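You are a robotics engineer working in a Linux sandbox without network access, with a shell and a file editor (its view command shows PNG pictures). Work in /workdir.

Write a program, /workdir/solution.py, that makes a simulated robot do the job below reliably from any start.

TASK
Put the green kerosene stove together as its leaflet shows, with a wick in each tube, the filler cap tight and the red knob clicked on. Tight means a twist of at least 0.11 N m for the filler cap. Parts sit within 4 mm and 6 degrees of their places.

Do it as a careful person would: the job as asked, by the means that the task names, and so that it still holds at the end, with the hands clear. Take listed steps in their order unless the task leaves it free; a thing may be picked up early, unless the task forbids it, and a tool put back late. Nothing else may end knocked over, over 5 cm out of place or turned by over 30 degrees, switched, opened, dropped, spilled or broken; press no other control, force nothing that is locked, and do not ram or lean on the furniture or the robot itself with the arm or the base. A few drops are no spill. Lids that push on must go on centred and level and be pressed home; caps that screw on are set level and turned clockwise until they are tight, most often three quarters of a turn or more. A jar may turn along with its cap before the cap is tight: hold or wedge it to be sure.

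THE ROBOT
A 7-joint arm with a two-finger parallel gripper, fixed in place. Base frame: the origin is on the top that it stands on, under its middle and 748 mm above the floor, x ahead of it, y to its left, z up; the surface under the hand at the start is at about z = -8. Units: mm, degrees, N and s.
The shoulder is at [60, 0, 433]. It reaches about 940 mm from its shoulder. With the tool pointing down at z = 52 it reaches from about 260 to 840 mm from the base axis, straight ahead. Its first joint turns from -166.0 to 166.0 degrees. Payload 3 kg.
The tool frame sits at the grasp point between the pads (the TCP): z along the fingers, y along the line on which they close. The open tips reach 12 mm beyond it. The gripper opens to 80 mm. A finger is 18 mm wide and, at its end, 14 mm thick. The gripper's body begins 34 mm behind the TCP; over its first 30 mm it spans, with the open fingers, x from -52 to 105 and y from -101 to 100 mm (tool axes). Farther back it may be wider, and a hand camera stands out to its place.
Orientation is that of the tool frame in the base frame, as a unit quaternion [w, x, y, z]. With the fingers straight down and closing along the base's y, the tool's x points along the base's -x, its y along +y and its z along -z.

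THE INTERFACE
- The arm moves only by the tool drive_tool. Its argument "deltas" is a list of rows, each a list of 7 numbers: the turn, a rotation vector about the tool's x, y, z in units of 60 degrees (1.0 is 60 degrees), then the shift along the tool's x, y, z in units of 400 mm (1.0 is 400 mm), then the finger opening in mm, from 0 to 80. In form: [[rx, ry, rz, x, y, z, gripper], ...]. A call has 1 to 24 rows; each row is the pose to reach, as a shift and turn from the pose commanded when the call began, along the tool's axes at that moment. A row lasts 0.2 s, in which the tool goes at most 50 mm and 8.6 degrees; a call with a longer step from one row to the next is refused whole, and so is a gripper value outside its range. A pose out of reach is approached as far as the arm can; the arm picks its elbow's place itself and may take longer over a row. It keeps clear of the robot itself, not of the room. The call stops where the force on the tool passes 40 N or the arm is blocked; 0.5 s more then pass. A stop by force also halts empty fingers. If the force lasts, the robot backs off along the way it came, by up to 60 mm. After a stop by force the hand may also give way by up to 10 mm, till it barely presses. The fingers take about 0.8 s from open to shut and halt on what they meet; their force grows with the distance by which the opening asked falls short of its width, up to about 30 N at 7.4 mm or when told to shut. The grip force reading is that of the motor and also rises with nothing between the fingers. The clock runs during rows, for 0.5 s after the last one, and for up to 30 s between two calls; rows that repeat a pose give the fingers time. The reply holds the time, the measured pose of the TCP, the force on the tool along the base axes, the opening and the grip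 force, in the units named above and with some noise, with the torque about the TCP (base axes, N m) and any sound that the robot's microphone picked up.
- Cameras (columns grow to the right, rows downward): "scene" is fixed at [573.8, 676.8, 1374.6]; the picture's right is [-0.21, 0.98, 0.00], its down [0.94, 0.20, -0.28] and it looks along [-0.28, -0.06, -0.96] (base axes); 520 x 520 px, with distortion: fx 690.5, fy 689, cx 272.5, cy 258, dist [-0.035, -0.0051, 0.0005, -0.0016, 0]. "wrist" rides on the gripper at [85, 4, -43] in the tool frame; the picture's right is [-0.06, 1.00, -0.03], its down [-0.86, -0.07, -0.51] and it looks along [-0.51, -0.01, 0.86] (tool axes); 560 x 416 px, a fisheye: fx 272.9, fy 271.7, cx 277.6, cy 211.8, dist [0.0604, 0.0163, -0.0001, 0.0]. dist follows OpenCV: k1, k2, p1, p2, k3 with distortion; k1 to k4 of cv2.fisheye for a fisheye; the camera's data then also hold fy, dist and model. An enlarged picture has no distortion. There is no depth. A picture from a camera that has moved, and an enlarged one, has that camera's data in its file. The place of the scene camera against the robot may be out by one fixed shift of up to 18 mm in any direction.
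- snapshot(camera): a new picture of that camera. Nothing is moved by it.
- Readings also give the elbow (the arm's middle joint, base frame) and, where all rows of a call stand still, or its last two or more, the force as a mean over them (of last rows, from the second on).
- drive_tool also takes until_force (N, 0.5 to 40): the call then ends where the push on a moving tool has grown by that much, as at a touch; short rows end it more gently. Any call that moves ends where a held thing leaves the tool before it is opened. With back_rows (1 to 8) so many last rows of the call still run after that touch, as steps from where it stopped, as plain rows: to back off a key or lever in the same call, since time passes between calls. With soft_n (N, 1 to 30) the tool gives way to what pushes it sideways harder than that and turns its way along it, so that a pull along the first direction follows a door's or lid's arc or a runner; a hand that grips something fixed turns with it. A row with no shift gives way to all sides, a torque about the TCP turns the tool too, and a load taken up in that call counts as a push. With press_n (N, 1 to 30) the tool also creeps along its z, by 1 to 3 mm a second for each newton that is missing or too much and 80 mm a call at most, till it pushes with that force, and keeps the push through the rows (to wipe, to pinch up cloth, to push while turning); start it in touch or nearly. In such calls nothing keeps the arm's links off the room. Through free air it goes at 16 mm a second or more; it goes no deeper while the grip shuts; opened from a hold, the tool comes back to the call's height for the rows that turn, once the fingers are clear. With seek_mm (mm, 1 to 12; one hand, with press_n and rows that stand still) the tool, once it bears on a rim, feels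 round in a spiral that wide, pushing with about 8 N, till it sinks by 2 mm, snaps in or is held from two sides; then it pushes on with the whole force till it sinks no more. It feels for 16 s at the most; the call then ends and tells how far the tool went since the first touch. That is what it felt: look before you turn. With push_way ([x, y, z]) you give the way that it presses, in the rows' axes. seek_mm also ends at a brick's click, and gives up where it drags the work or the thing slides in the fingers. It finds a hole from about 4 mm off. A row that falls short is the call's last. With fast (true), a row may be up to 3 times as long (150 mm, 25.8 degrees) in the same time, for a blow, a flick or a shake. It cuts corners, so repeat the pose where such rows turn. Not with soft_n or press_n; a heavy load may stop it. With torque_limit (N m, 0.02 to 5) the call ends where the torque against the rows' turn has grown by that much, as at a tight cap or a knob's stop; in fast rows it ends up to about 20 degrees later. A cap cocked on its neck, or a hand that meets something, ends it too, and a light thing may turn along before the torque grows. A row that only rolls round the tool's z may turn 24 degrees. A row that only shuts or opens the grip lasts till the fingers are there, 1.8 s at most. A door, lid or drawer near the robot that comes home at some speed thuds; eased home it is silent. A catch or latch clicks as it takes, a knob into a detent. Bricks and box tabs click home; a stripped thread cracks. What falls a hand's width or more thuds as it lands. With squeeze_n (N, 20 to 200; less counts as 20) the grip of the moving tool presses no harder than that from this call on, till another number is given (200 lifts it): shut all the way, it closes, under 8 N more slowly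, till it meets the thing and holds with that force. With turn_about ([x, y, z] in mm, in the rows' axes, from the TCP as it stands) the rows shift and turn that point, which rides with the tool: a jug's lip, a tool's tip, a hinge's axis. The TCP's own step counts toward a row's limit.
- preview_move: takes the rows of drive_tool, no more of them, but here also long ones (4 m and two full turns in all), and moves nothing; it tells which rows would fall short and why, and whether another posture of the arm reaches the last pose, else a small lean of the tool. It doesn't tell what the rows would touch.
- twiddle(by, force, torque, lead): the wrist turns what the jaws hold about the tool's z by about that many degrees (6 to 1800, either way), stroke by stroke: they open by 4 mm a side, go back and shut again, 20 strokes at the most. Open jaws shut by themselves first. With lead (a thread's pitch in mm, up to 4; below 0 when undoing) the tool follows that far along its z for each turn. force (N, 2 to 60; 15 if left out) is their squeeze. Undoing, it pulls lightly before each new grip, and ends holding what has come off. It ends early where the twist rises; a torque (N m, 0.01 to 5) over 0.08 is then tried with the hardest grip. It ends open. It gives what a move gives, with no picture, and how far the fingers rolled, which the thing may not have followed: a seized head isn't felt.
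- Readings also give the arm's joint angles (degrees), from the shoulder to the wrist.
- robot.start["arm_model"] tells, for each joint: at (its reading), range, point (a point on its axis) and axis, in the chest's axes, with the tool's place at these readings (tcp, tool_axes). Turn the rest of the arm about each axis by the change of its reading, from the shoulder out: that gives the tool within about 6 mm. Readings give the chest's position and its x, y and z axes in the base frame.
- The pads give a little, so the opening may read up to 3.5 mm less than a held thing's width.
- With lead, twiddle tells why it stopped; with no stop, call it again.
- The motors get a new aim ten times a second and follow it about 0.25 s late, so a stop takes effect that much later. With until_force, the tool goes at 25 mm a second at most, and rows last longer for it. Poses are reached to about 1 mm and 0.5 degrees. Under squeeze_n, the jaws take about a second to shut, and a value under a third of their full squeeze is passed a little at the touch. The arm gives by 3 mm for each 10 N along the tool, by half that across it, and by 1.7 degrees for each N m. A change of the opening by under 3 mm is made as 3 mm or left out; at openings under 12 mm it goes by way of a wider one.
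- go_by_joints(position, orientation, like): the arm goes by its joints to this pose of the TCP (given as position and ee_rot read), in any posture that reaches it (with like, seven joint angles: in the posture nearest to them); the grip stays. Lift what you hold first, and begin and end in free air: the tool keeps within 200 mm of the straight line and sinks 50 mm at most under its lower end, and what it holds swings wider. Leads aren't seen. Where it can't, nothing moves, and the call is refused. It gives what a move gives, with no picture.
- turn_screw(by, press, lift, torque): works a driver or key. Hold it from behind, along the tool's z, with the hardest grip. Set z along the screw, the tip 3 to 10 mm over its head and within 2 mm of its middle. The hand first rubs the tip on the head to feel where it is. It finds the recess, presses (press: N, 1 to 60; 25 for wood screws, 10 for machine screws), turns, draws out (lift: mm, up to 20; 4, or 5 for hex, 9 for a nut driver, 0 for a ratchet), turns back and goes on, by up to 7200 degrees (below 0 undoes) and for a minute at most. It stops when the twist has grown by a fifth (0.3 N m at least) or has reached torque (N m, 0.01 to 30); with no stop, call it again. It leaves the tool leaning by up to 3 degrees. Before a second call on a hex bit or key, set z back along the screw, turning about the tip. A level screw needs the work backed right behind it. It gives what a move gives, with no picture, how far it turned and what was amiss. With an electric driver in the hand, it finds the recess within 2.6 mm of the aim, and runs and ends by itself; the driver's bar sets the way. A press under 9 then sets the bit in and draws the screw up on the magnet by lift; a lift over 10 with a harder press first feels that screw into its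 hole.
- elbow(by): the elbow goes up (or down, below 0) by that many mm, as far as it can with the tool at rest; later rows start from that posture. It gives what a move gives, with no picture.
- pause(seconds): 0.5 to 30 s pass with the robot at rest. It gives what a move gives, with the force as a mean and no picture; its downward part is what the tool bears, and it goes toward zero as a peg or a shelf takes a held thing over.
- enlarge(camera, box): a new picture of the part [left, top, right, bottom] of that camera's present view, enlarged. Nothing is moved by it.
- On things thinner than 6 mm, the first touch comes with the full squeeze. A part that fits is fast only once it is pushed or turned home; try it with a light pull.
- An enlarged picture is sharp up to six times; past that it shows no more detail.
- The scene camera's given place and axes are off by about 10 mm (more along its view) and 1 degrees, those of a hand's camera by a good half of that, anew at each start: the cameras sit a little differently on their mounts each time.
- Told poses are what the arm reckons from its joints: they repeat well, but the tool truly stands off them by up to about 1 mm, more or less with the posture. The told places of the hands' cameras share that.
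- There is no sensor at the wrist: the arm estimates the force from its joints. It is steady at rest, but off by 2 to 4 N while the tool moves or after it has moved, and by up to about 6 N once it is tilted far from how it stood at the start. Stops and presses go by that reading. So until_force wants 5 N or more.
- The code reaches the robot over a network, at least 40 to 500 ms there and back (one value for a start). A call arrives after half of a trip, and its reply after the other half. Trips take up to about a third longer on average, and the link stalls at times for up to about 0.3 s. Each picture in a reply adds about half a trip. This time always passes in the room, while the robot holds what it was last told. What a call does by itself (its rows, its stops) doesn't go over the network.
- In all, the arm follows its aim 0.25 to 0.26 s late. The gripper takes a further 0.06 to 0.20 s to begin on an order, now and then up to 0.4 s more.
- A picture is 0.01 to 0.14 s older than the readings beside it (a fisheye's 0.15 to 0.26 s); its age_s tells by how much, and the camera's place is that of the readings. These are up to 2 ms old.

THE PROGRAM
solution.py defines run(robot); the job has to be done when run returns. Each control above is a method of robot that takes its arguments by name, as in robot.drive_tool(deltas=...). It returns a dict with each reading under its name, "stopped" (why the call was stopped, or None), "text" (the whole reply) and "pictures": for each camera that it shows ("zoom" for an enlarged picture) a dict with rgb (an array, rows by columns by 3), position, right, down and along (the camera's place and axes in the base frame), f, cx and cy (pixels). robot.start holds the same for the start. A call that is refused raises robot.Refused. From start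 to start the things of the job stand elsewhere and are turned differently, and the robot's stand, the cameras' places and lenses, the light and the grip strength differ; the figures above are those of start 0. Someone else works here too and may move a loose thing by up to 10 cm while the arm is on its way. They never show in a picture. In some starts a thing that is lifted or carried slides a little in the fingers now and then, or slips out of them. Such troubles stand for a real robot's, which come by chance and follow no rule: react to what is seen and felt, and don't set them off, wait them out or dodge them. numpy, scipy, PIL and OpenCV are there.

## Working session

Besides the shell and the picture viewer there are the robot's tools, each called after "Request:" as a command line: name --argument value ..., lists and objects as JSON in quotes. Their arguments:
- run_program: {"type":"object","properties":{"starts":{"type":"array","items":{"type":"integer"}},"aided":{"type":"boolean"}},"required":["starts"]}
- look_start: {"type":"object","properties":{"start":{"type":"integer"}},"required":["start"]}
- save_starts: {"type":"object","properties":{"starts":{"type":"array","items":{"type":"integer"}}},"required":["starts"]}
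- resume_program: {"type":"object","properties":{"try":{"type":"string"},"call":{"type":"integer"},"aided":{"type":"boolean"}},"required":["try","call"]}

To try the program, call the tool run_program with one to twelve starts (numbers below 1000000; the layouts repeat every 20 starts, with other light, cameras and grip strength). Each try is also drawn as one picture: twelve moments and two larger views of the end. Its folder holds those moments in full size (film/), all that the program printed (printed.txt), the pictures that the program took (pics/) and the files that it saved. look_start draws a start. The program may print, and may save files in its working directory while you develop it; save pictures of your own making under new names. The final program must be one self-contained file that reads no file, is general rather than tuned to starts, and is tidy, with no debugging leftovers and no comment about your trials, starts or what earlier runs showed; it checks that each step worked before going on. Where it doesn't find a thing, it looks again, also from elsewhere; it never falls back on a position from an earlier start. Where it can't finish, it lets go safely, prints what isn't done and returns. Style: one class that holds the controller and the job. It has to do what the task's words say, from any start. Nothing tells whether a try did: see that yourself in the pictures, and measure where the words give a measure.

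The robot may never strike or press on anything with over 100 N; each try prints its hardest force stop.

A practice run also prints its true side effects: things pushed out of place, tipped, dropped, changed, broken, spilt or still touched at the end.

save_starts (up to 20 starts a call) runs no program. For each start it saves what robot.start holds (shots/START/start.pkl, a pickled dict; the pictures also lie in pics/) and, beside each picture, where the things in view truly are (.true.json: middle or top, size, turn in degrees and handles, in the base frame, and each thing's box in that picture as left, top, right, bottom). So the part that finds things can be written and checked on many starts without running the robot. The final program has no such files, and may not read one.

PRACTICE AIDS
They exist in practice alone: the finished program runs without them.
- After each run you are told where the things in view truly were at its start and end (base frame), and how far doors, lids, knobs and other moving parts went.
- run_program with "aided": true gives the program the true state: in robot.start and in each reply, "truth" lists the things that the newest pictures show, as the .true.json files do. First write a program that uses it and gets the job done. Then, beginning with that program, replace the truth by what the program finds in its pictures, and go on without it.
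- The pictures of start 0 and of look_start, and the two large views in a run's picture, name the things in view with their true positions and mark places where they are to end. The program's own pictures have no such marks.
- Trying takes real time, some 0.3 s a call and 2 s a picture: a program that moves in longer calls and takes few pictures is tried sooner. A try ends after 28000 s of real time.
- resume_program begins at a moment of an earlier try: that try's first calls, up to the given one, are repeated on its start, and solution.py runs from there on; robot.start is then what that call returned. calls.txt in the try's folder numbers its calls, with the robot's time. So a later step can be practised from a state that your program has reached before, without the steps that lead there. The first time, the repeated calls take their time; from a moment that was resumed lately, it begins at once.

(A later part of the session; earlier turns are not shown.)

Request:
run_program --starts '[20,21,22,23,24,25,26,27,28,29]' --aided true

```text
start 20: the program ran to its end; ended at 95 s after 78 calls; force stops 0; side effects: none; picture: runs/011_start20/film.png
truly, at the start (base frame, mm): stove tank middle [168.0, 498.0, 50.0], turned 137.0 degrees; stove wick middle [99.0, 714.0, 25.0], turned -81.0 degrees; stove wick middle [65.0, 688.0, 25.0], turned -174.0 degrees; stove wick middle [72.0, 748.0, 25.0], turned 160.0 degrees; stove wick middle [39.0, 721.0, 25.0], turned -180.0 degrees; stove wick middle [46.0, 781.0, 25.0], turned 47.0 degrees; stove wick middle [13.0, 755.0, 25.0], turned -90.0 degrees; inner flame sleeve middle [-211.0, 667.0, 35.0], turned -61.0 degrees; outer flame sleeve middle [-94.0, 791.0, 42.0], turned 103.0 degrees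; flame spreader middle [395.0, 460.0, 6.0], turned -66.0 degrees; heat shield middle [-19.0, 605.0, 50.0], turned 131.0 degrees; pot stand middle [340.0, 301.0, 64.0], turned 131.0 degrees; filler cap middle [170.0, 672.0, 0.0], turned -160.0 degrees; wick knob middle [506.0, 362.0, 1.0], turned 172.0 degrees; plunger middle [414.0, 166.0, 58.0], turned 98.0 degrees; barrel lid middle [505.0, 227.0, 1.0], turned 124.0 degrees
truly, at the end (base frame, mm): stove tank middle [168.0, 498.0, 50.0], turned 137.0 degrees; stove wick middle [99.0, 714.0, 25.0], turned -81.0 degrees; stove wick middle [65.0, 688.0, 25.0], turned -174.0 degrees; stove wick middle [72.0, 748.0, 25.0], turned 160.0 degrees; stove wick middle [39.0, 721.0, 25.0], turned -180.0 degrees; stove wick middle [46.0, 781.0, 25.0], turned 47.0 degrees; stove wick middle [13.0, 755.0, 25.0], turned -90.0 degrees; inner flame sleeve middle [-211.0, 667.0, 35.0], turned -61.0 degrees; outer flame sleeve middle [-94.0, 791.0, 42.0], turned 103.0 degrees; flame spreader middle [395.0, 460.0, 6.0], turned -66.0 degrees; heat shield middle [-19.0, 605.0, 50.0], turned 131.0 degrees; pot stand middle [340.0, 301.0, 64.0], turned 131.0 degrees; filler cap middle [170.0, 672.0, 0.0], turned -160.0 degrees; wick knob middle [506.0, 362.0, 1.0], turned 172.0 degrees; stove leaflet middle [-70.0, 373.0, 120.0], turned 136.0 degrees; wick holder middle [56.0, 735.0, 5.0], turned 128.0 degrees
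[31.5, 20.4, -13.1, 80.8, 3.6, 101.3, -2.6]
[95.3, 22.6, 31.4, 80.6, -9.2, 101.9, 6.8]
126.24758291244507

start 21: the program ran to its end; ended at 74 s after 78 calls; force stops 0; side effects: none; picture: runs/011_start21/film.png
truly, at the start (base frame, mm): stove tank middle [161.0, 479.0, 57.0], turned 52.0 degrees; stove wick middle [160.0, 705.0, 32.0], turned 44.0 degrees; stove wick middle [132.0, 673.0, 32.0], turned 178.0 degrees; stove wick middle [127.0, 733.0, 32.0], turned -177.0 degrees; stove wick middle [99.0, 700.0, 32.0], turned -159.0 degrees; stove wick middle [94.0, 760.0, 32.0], turned -47.0 degrees; stove wick middle [67.0, 727.0, 32.0], turned 28.0 degrees; inner flame sleeve middle [-26.0, 807.0, 41.0], turned -126.0 degrees; outer flame sleeve middle [-118.0, 710.0, 49.0], turned -145.0 degrees; flame spreader middle [523.0, 295.0, 12.0], turned -131.0 degrees; heat shield middle [-5.0, 604.0, 56.0], turned 144.0 degrees; pot stand middle [312.0, 249.0, 71.0], turned 177.0 degrees; filler cap middle [441.0, 368.0, 6.0], turned 82.0 degrees; wick knob middle [247.0, 648.0, 7.0], turned -161.0 degrees; stove leaflet middle [-119.0, 430.0, 126.0], turned 138.0 degrees; wick holder middle [113.0, 716.0, 11.0], turned 140.0 degrees
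truly, at the end (base frame, mm): stove tank middle [161.0, 479.0, 57.0], turned 52.0 degrees; stove wick middle [160.0, 705.0, 32.0], turned 44.0 degrees; stove wick middle [132.0, 673.0, 32.0], turned 178.0 degrees; stove wick middle [127.0, 733.0, 32.0], turned -177.0 degrees; stove wick middle [99.0, 700.0, 32.0], turned -159.0 degrees; stove wick middle [94.0, 760.0, 32.0], turned -47.0 degrees; stove wick middle [67.0, 727.0, 32.0], turned 28.0 degrees; inner flame sleeve middle [-26.0, 807.0, 41.0], turned -126.0 degrees; outer flame sleeve middle [-118.0, 710.0, 49.0], turned -145.0 degrees; flame spreader middle [523.0, 295.0, 12.0], turned -131.0 degrees; heat shield middle [-5.0, 604.0, 56.0], turned 144.0 degrees; pot stand middle [312.0, 249.0, 71.0], turned 177.0 degrees; filler cap middle [441.0, 368.0, 6.0], turned 82.0 degrees; wick knob middle [247.0, 648.0, 7.0], turned -161.0 degrees; stove leaflet middle [-119.0, 430.0, 126.0], turned 138.0 degrees; wick holder middle [113.0, 716.0, 11.0], turned 140.0 degrees
[59.2, 27.6, -49.6, 80.6, 16.5, 102.8, -11.5]
[126.2, 20.1, -7.1, 81.2, 2.0, 100.8, -1.1]
128.44422388076782

start 22: the program ran to its end; ended at 78 s after 78 calls; force stops 0; side effects: none; picture: runs/011_start22/film.png
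truly, at the start (base frame, mm): stove tank middle [86.0, 523.0, 55.0], turned 135.0 degrees; stove wick middle [80.0, 747.0, 30.0], turned 105.0 degrees; stove wick middle [52.0, 716.0, 30.0], turned 22.0 degrees; stove wick middle [49.0, 776.0, 30.0], turned 102.0 degrees; stove wick middle [21.0, 745.0, 30.0], turned 65.0 degrees; stove wick middle [19.0, 805.0, 30.0], turned -147.0 degrees; stove wick middle [-10.0, 774.0, 30.0], turned -26.0 degrees; inner flame sleeve middle [-130.0, 790.0, 39.0], turned -99.0 degrees; outer flame sleeve middle [-233.0, 744.0, 47.0], turned -140.0 degrees; flame spreader middle [404.0, 331.0, 11.0], turned 177.0 degrees; heat shield middle [-129.0, 613.0, 55.0], turned -52.0 degrees; pot stand middle [196.0, 247.0, 69.0], turned 161.0 degrees; filler cap middle [242.0, 474.0, 5.0], turned -92.0 degrees; wick knob middle [365.0, 456.0, 6.0], turned -44.0 degrees; stove leaflet middle [-233.0, 445.0, 129.0], turned 135.0 degrees
truly, at the end (base frame, mm): stove tank middle [86.0, 523.0, 55.0], turned 135.0 degrees; stove wick middle [80.0, 747.0, 30.0], turned 105.0 degrees; stove wick middle [52.0, 716.0, 30.0], turned 22.0 degrees; stove wick middle [49.0, 776.0, 30.0], turned 102.0 degrees; stove wick middle [21.0, 745.0, 30.0], turned 65.0 degrees; stove wick middle [19.0, 805.0, 30.0], turned -147.0 degrees; stove wick middle [-10.0, 774.0, 30.0], turned -26.0 degrees; inner flame sleeve middle [-130.0, 790.0, 39.0], turned -99.0 degrees; outer flame sleeve middle [-233.0, 744.0, 47.0], turned -140.0 degrees; flame spreader middle [404.0, 331.0, 11.0], turned 177.0 degrees; heat shield middle [-129.0, 613.0, 55.0], turned -52.0 degrees; pot stand middle [196.0, 247.0, 69.0], turned 161.0 degrees; filler cap middle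 [242.0, 474.0, 5.0], turned -92.0 degrees; wick knob middle [365.0, 456.0, 6.0], turned -44.0 degrees; stove leaflet middle [-233.0, 445.0, 129.0], turned 135.0 degrees; wick holder middle [35.0, 761.0, 10.0], turned 137.0 degrees
[38.7, 20.6, -10.5, 80.6, 2.9, 101.0, -1.9]
[101.0, 23.6, 36.1, 80.7, -10.7, 101.7, 8.1]
132.08072781562805

start 23: the program ran to its end; ended at 79 s after 78 calls; force stops 0; side effects: none; picture: runs/011_start23/film.png
truly, at the start (base frame, mm): stove tank middle [423.0, 318.0, 48.0], turned 104.0 degrees; stove wick middle [525.0, 508.0, 24.0], turned -134.0 degrees; stove wick middle [484.0, 503.0, 24.0], turned 27.0 degrees; stove wick middle [520.0, 549.0, 24.0], turned 96.0 degrees; stove wick middle [479.0, 544.0, 24.0], turned -162.0 degrees; stove wick middle [515.0, 590.0, 24.0], turned 13.0 degrees; stove wick middle [474.0, 585.0, 24.0], turned -156.0 degrees; inner flame sleeve middle [536.0, 693.0, 33.0], turned -18.0 degrees; outer flame sleeve middle [395.0, 531.0, 40.0], turned -80.0 degrees; flame spreader middle [576.0, 49.0, 5.0], turned 64.0 degrees; heat shield middle [363.0, 662.0, 48.0], turned 96.0 degrees; pot stand middle [378.0, 46.0, 62.0], turned 177.0 degrees; filler cap middle [603.0, 311.0, -1.0], turned 71.0 degrees; wick knob middle [574.0, 146.0, 0.0], turned -151.0 degrees; plunger middle [480.0, -135.0, 50.0], turned 62.0 degrees; barrel lid middle [553.0, -124.0, 0.0], turned 124.0 degrees
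truly, at the end (base frame, mm): stove tank middle [423.0, 318.0, 48.0], turned 104.0 degrees; stove wick middle [525.0, 508.0, 24.0], turned -134.0 degrees; stove wick middle [484.0, 503.0, 24.0], turned 27.0 degrees; stove wick middle [520.0, 549.0, 24.0], turned 96.0 degrees; stove wick middle [479.0, 544.0, 24.0], turned -162.0 degrees; stove wick middle [515.0, 590.0, 24.0], turned 13.0 degrees; stove wick middle [474.0, 585.0, 24.0], turned -156.0 degrees; inner flame sleeve middle [536.0, 693.0, 33.0], turned -18.0 degrees; outer flame sleeve middle [395.0, 531.0, 40.0], turned -80.0 degrees; flame spreader middle [576.0, 49.0, 5.0], turned 64.0 degrees; heat shield middle [363.0, 662.0, 48.0], turned 96.0 degrees; pot stand middle [378.0, 46.0, 62.0], turned 177.0 degrees; filler cap middle [603.0, 311.0, -1.0], turned 71.0 degrees; wick knob middle [574.0, 146.0, 0.0], turned -151.0 degrees; wick holder middle [499.0, 546.0, 4.0], turned 97.0 degrees; stove leaflet middle [175.0, 458.0, 118.0], turned 94.0 degrees
[-1.0, 22.4, -18.6, 79.1, 5.5, 101.6, -3.8]
[63.3, 23.2, 25.7, 79.0, -7.8, 101.8, 6.1]
131.01599049568176

start 24: the program ran to its end; ended at 71 s after 78 calls; force stops 0; side effects: none; picture: runs/011_start24/film.png
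truly, at the start (base frame, mm): stove tank middle [118.0, 447.0, 48.0], turned 129.0 degrees; stove wick middle [222.0, 583.0, 24.0], turned 50.0 degrees; stove wick middle [195.0, 555.0, 24.0], turned 178.0 degrees; stove wick middle [195.0, 610.0, 24.0], turned -41.0 degrees; stove wick middle [167.0, 582.0, 24.0], turned -174.0 degrees; stove wick middle [167.0, 638.0, 24.0], turned -155.0 degrees; stove wick middle [139.0, 610.0, 24.0], turned -169.0 degrees; inner flame sleeve middle [37.0, 722.0, 33.0], turned 31.0 degrees; outer flame sleeve middle [-132.0, 699.0, 40.0], turned 107.0 degrees; flame spreader middle [421.0, 326.0, 7.0], turned 113.0 degrees; heat shield middle [288.0, 224.0, 47.0], turned 129.0 degrees; pot stand middle [-20.0, 600.0, 60.0], turned 160.0 degrees; filler cap middle [545.0, 226.0, 1.0], turned 22.0 degrees; wick knob middle [289.0, 477.0, 2.0], turned 35.0 degrees; plunger middle [348.0, 85.0, 53.0], turned -177.0 degrees; wick holder middle [181.0, 596.0, 6.0], turned 135.0 degrees
truly, at the end (base frame, mm): stove tank middle [118.0, 447.0, 48.0], turned 129.0 degrees; stove wick middle [222.0, 583.0, 24.0], turned 50.0 degrees; stove wick middle [195.0, 555.0, 24.0], turned 178.0 degrees; stove wick middle [195.0, 610.0, 24.0], turned -41.0 degrees; stove wick middle [167.0, 582.0, 24.0], turned -174.0 degrees; stove wick middle [167.0, 638.0, 24.0], turned -155.0 degrees; stove wick middle [139.0, 610.0, 24.0], turned -169.0 degrees; inner flame sleeve middle [37.0, 722.0, 33.0], turned 31.0 degrees; outer flame sleeve middle [-132.0, 699.0, 40.0], turned 107.0 degrees; flame spreader middle [421.0, 326.0, 7.0], turned 113.0 degrees; heat shield middle [288.0, 224.0, 47.0], turned 129.0 degrees; pot stand middle [-20.0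, 600.0, 60.0], turned 160.0 degrees; filler cap middle [545.0, 226.0, 1.0], turned 22.0 degrees; wick knob middle [289.0, 477.0, 2.0], turned 35.0 degrees; stove leaflet middle [-169.0, 401.0, 122.0], turned 131.0 degrees; wick holder middle [181.0, 596.0, 6.0], turned 135.0 degrees
[41.6, 22.0, -20.4, 80.1, 6.1, 101.1, -4.5]
[104.5, 22.8, 25.4, 79.8, -7.6, 101.5, 5.5]
137.09790635108948

start 25: the program ran to its end; ended at 68 s after 78 calls; force stops 0; side effects: none; picture: runs/011_start25/film.png
truly, at the start (base frame, mm): stove tank middle [92.0, 468.0, 50.0], turned 154.0 degrees; stove wick middle [95.0, 676.0, 26.0], turned -81.0 degrees; stove wick middle [61.0, 656.0, 26.0], turned -17.0 degrees; stove wick middle [75.0, 711.0, 26.0], turned 3.0 degrees; stove wick middle [41.0, 690.0, 26.0], turned -139.0 degrees; stove wick middle [54.0, 745.0, 26.0], turned 178.0 degrees; stove wick middle [20.0, 724.0, 26.0], turned 11.0 degrees; inner flame sleeve middle [-20.0, 780.0, 36.0], turned -157.0 degrees; outer flame sleeve middle [-227.0, 702.0, 43.0], turned 148.0 degrees; flame spreader middle [336.0, 397.0, 8.0], turned 179.0 degrees; heat shield middle [271.0, 251.0, 50.0], turned -136.0 degrees; pot stand middle [-65.0, 612.0, 63.0], turned 133.0 degrees; filler cap middle [397.0, 459.0, 3.0], turned 103.0 degrees; wick knob middle [475.0, 383.0, 4.0], turned -121.0 degrees; stove leaflet middle [-177.0, 419.0, 121.0], turned 138.0 degrees
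truly, at the end (base frame, mm): stove tank middle [92.0, 468.0, 50.0], turned 154.0 degrees; stove wick middle [95.0, 676.0, 26.0], turned -81.0 degrees; stove wick middle [61.0, 656.0, 26.0], turned -17.0 degrees; stove wick middle [75.0, 711.0, 26.0], turned 3.0 degrees; stove wick middle [41.0, 690.0, 26.0], turned -139.0 degrees; stove wick middle [54.0, 745.0, 26.0], turned 178.0 degrees; stove wick middle [20.0, 724.0, 26.0], turned 11.0 degrees; inner flame sleeve middle [-20.0, 780.0, 36.0], turned -157.0 degrees; outer flame sleeve middle [-227.0, 702.0, 43.0], turned 148.0 degrees; flame spreader middle [336.0, 397.0, 8.0], turned 179.0 degrees; heat shield middle [271.0, 251.0, 50.0], turned -136.0 degrees; pot stand middle [-65.0, 612.0, 63.0], turned 133.0 degrees; filler cap middle [397.0, 459.0, 3.0], turned 103.0 degrees; wick knob middle [475.0, 383.0, 4.0], turned -121.0 degrees; stove leaflet middle [-177.0, 419.0, 121.0], turned 138.0 degrees; wick holder middle [58.0, 700.0, 7.0], turned 121.0 degrees
[59.1, 25.9, -38.9, 78.7, 12.8, 102.7, -9.1]
[116.2, 21.8, 15.5, 79.5, -4.6, 101.5, 3.3]
115.5471351146698

start 26: the program ran to its end; ended at 97 s after 78 calls; force stops 0; side effects: none; picture: runs/011_start26/film.png
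truly, at the start (base frame, mm): stove tank middle [154.0, 450.0, 52.0], turned 135.0 degrees; stove wick middle [172.0, 644.0, 27.0], turned -31.0 degrees; stove wick middle [143.0, 615.0, 27.0], turned 43.0 degrees; stove wick middle [143.0, 674.0, 27.0], turned 9.0 degrees; stove wick middle [114.0, 644.0, 27.0], turned -47.0 degrees; stove wick middle [114.0, 703.0, 27.0], turned -101.0 degrees; stove wick middle [84.0, 674.0, 27.0], turned -3.0 degrees; inner flame sleeve middle [4.0, 795.0, 36.0], turned 170.0 degrees; outer flame sleeve middle [-162.0, 646.0, 44.0], turned -146.0 degrees; flame spreader middle [535.0, 341.0, 8.0], turned -60.0 degrees; heat shield middle [-7.0, 595.0, 51.0], turned 154.0 degrees; pot stand middle [355.0, 216.0, 65.0], turned 122.0 degrees; filler cap middle [226.0, 604.0, 2.0], turned -129.0 degrees; wick knob middle [396.0, 471.0, 3.0], turned 51.0 degrees; stove leaflet middle [-137.0, 399.0, 123.0], turned 139.0 degrees; wick holder middle [128.0, 659.0, 7.0], turned 135.0 degrees
truly, at the end (base frame, mm): stove tank middle [154.0, 450.0, 52.0], turned 135.0 degrees; stove wick middle [172.0, 644.0, 27.0], turned -31.0 degrees; stove wick middle [143.0, 615.0, 27.0], turned 43.0 degrees; stove wick middle [143.0, 674.0, 27.0], turned 9.0 degrees; stove wick middle [114.0, 644.0, 27.0], turned -47.0 degrees; stove wick middle [114.0, 703.0, 27.0], turned -101.0 degrees; stove wick middle [84.0, 674.0, 27.0], turned -3.0 degrees; inner flame sleeve middle [4.0, 795.0, 36.0], turned 170.0 degrees; outer flame sleeve middle [-162.0, 646.0, 44.0], turned -146.0 degrees; flame spreader middle [535.0, 341.0, 8.0], turned -60.0 degrees; heat shield middle [-7.0, 595.0, 51.0], turned 154.0 degrees; pot stand middle [355.0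, 216.0, 65.0], turned 122.0 degrees; filler cap middle [226.0, 604.0, 2.0], turned -129.0 degrees; wick knob middle [396.0, 471.0, 3.0], turned 51.0 degrees; stove leaflet middle [-137.0, 399.0, 123.0], turned 139.0 degrees; wick holder middle [128.0, 659.0, 7.0], turned 135.0 degrees
[66.0, 33.0, -62.3, 79.5, 22.9, 105.7, -16.8]
[126.6, 19.9, -8.3, 80.5, 2.2, 102.0, -2.1]
143.35784244537354

start 27: the program ran to its end; ended at 67 s after 78 calls; force stops 0; side effects: none; picture: runs/011_start27/film.png
truly, at the start (base frame, mm): stove tank middle [185.0, 501.0, 49.0], turned 127.0 degrees; stove wick middle [169.0, 717.0, 24.0], turned 52.0 degrees; stove wick middle [138.0, 687.0, 24.0], turned -175.0 degrees; stove wick middle [140.0, 748.0, 24.0], turned -146.0 degrees; stove wick middle [109.0, 718.0, 24.0], turned -24.0 degrees; stove wick middle [110.0, 778.0, 24.0], turned -19.0 degrees; stove wick middle [79.0, 749.0, 24.0], turned 53.0 degrees; inner flame sleeve middle [27.0, 811.0, 33.0], turned -162.0 degrees; outer flame sleeve middle [-96.0, 751.0, 41.0], turned 40.0 degrees; flame spreader middle [376.0, 299.0, 4.0], turned 35.0 degrees; heat shield middle [-22.0, 617.0, 49.0], turned 120.0 degrees; pot stand middle [227.0, 257.0, 63.0], turned 140.0 degrees; filler cap middle [360.0, 365.0, -2.0], turned 128.0 degrees; wick knob middle [504.0, 425.0, -1.0], turned 71.0 degrees; stove leaflet middle [-156.0, 485.0, 118.0], turned 132.0 degrees; folded t-shirt middle [-423.0, 382.0, 31.0], turned -45.0 degrees
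truly, at the end (base frame, mm): stove tank middle [185.0, 501.0, 49.0], turned 127.0 degrees; stove wick middle [169.0, 717.0, 24.0], turned 52.0 degrees; stove wick middle [138.0, 687.0, 24.0], turned -175.0 degrees; stove wick middle [140.0, 748.0, 24.0], turned -146.0 degrees; stove wick middle [109.0, 718.0, 24.0], turned -24.0 degrees; stove wick middle [110.0, 778.0, 24.0], turned -19.0 degrees; stove wick middle [79.0, 749.0, 24.0], turned 53.0 degrees; inner flame sleeve middle [27.0, 811.0, 33.0], turned -162.0 degrees; outer flame sleeve middle [-96.0, 751.0, 41.0], turned 40.0 degrees; flame spreader middle [376.0, 299.0, 4.0], turned 35.0 degrees; heat shield middle [-22.0, 617.0, 49.0], turned 120.0 degrees; pot stand middle [227.0, 257.0, 63.0], turned 140.0 degrees; filler cap middle [360.0, 365.0, -2.0], turned 128.0 degrees; wick knob middle [504.0, 425.0, -1.0], turned 71.0 degrees; stove leaflet middle [-156.0, 485.0, 118.0], turned 132.0 degrees; wick holder middle [124.0, 733.0, 3.0], turned 134.0 degrees
[42.7, 22.8, -30.8, 80.6, 8.8, 101.8, -7.3]
[106.6, 20.7, 13.6, 80.7, -4.0, 101.2, 2.3]
131.26731038093567

start 28: the program ran to its end; ended at 61 s after 78 calls; force stops 0; side effects: none; picture: runs/011_start28/film.png
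truly, at the start (base frame, mm): stove tank middle [439.0, 327.0, 49.0], turned 76.0 degrees; stove wick middle [587.0, 504.0, 24.0], turned 134.0 degrees; stove wick middle [546.0, 497.0, 24.0], turned -169.0 degrees; stove wick middle [581.0, 545.0, 24.0], turned 18.0 degrees; stove wick middle [539.0, 539.0, 24.0], turned -99.0 degrees; stove wick middle [574.0, 587.0, 24.0], turned 122.0 degrees; stove wick middle [533.0, 580.0, 24.0], turned 164.0 degrees; inner flame sleeve middle [509.0, 700.0, 34.0], turned 131.0 degrees; outer flame sleeve middle [353.0, 694.0, 41.0], turned -1.0 degrees; flame spreader middle [585.0, -40.0, 5.0], turned 154.0 degrees; heat shield middle [371.0, 557.0, 49.0], turned 87.0 degrees; pot stand middle [380.0, 26.0, 63.0], turned -169.0 degrees; filler cap middle [613.0, 305.0, -1.0], turned 155.0 degrees; wick knob middle [523.0, 114.0, 0.0], turned 137.0 degrees; stove leaflet middle [176.0, 475.0, 118.0], turned 92.0 degrees; folded t-shirt middle [-90.0, 611.0, 32.0], turned -86.0 degrees
truly, at the end (base frame, mm): stove tank middle [439.0, 327.0, 49.0], turned 76.0 degrees; stove wick middle [587.0, 504.0, 24.0], turned 134.0 degrees; stove wick middle [546.0, 497.0, 24.0], turned -169.0 degrees; stove wick middle [581.0, 545.0, 24.0], turned 18.0 degrees; stove wick middle [539.0, 539.0, 24.0], turned -99.0 degrees; stove wick middle [574.0, 587.0, 24.0], turned 122.0 degrees; stove wick middle [533.0, 580.0, 24.0], turned 164.0 degrees; inner flame sleeve middle [509.0, 700.0, 34.0], turned 131.0 degrees; outer flame sleeve middle [353.0, 694.0, 41.0], turned -1.0 degrees; flame spreader middle [585.0, -40.0, 5.0], turned 154.0 degrees; heat shield middle [371.0, 557.0, 49.0], turned 87.0 degrees; pot stand middle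 [380.0, 26.0, 63.0], turned -169.0 degrees; filler cap middle [613.0, 305.0, -1.0], turned 155.0 degrees; wick knob middle [523.0, 114.0, 0.0], turned 137.0 degrees; stove leaflet middle [176.0, 475.0, 118.0], turned 92.0 degrees; wick holder middle [560.0, 542.0, 4.0], turned 99.0 degrees
[26.6, 32.7, -59.6, 78.6, 22.1, 105.3, -16.1]
[102.6, 22.5, -25.5, 79.4, 7.5, 102.1, -5.7]
122.1699948310852

start 29: the program ran to its end; ended at 65 s after 78 calls; force stops 0; side effects: none; picture: runs/011_start29/film.png
truly, at the start (base frame, mm): stove tank middle [248.0, 479.0, 46.0], turned 150.0 degrees; stove wick middle [244.0, 711.0, 23.0], turned -91.0 degrees; stove wick middle [213.0, 688.0, 23.0], turned -2.0 degrees; stove wick middle [221.0, 742.0, 23.0], turned -149.0 degrees; stove wick middle [190.0, 719.0, 23.0], turned -68.0 degrees; stove wick middle [197.0, 773.0, 23.0], turned -77.0 degrees; stove wick middle [166.0, 749.0, 23.0], turned -145.0 degrees; inner flame sleeve middle [69.0, 773.0, 32.0], turned 159.0 degrees; outer flame sleeve middle [-76.0, 690.0, 39.0], turned 154.0 degrees; flame spreader middle [419.0, 529.0, 5.0], turned -144.0 degrees; heat shield middle [99.0, 596.0, 46.0], turned 138.0 degrees; pot stand middle [368.0, 252.0, 58.0], turned 147.0 degrees; filler cap middle [618.0, 318.0, 0.0], turned 119.0 degrees; wick knob middle [519.0, 317.0, 1.0], turned -163.0 degrees; plunger middle [508.0, 169.0, 60.0], turned -178.0 degrees; barrel lid middle [559.0, 238.0, 2.0], turned 91.0 degrees
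truly, at the end (base frame, mm): stove tank middle [248.0, 479.0, 46.0], turned 150.0 degrees; stove wick middle [244.0, 711.0, 23.0], turned -91.0 degrees; stove wick middle [213.0, 688.0, 23.0], turned -2.0 degrees; stove wick middle [221.0, 742.0, 23.0], turned -149.0 degrees; stove wick middle [190.0, 719.0, 23.0], turned -68.0 degrees; stove wick middle [197.0, 773.0, 23.0], turned -77.0 degrees; stove wick middle [166.0, 749.0, 23.0], turned -145.0 degrees; inner flame sleeve middle [69.0, 773.0, 32.0], turned 159.0 degrees; outer flame sleeve middle [-76.0, 690.0, 39.0], turned 154.0 degrees; flame spreader middle [419.0, 529.0, 5.0], turned -144.0 degrees; heat shield middle [99.0, 596.0, 46.0], turned 138.0 degrees; pot stand middle [368.0, 252.0, 58.0], turned 147.0 degrees; filler cap middle [618.0, 318.0, 0.0], turned 119.0 degrees; wick knob middle [519.0, 317.0, 1.0], turned -163.0 degrees; stove leaflet middle [-12.0, 398.0, 118.0], turned 135.0 degrees; wick holder middle [205.0, 730.0, 4.0], turned 127.0 degrees
[21.6, 20.3, -12.5, 80.8, 3.6, 101.4, -2.3]
[86.7, 22.4, 30.3, 80.6, -8.8, 102.0, 6.8]
126.68951845169067
```

```bash
cd /workdir; du -sh runs; df -h . | tail -1
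```

```text
938M	runs
/dev/vda        252G  2.4G   79G   3% /
```

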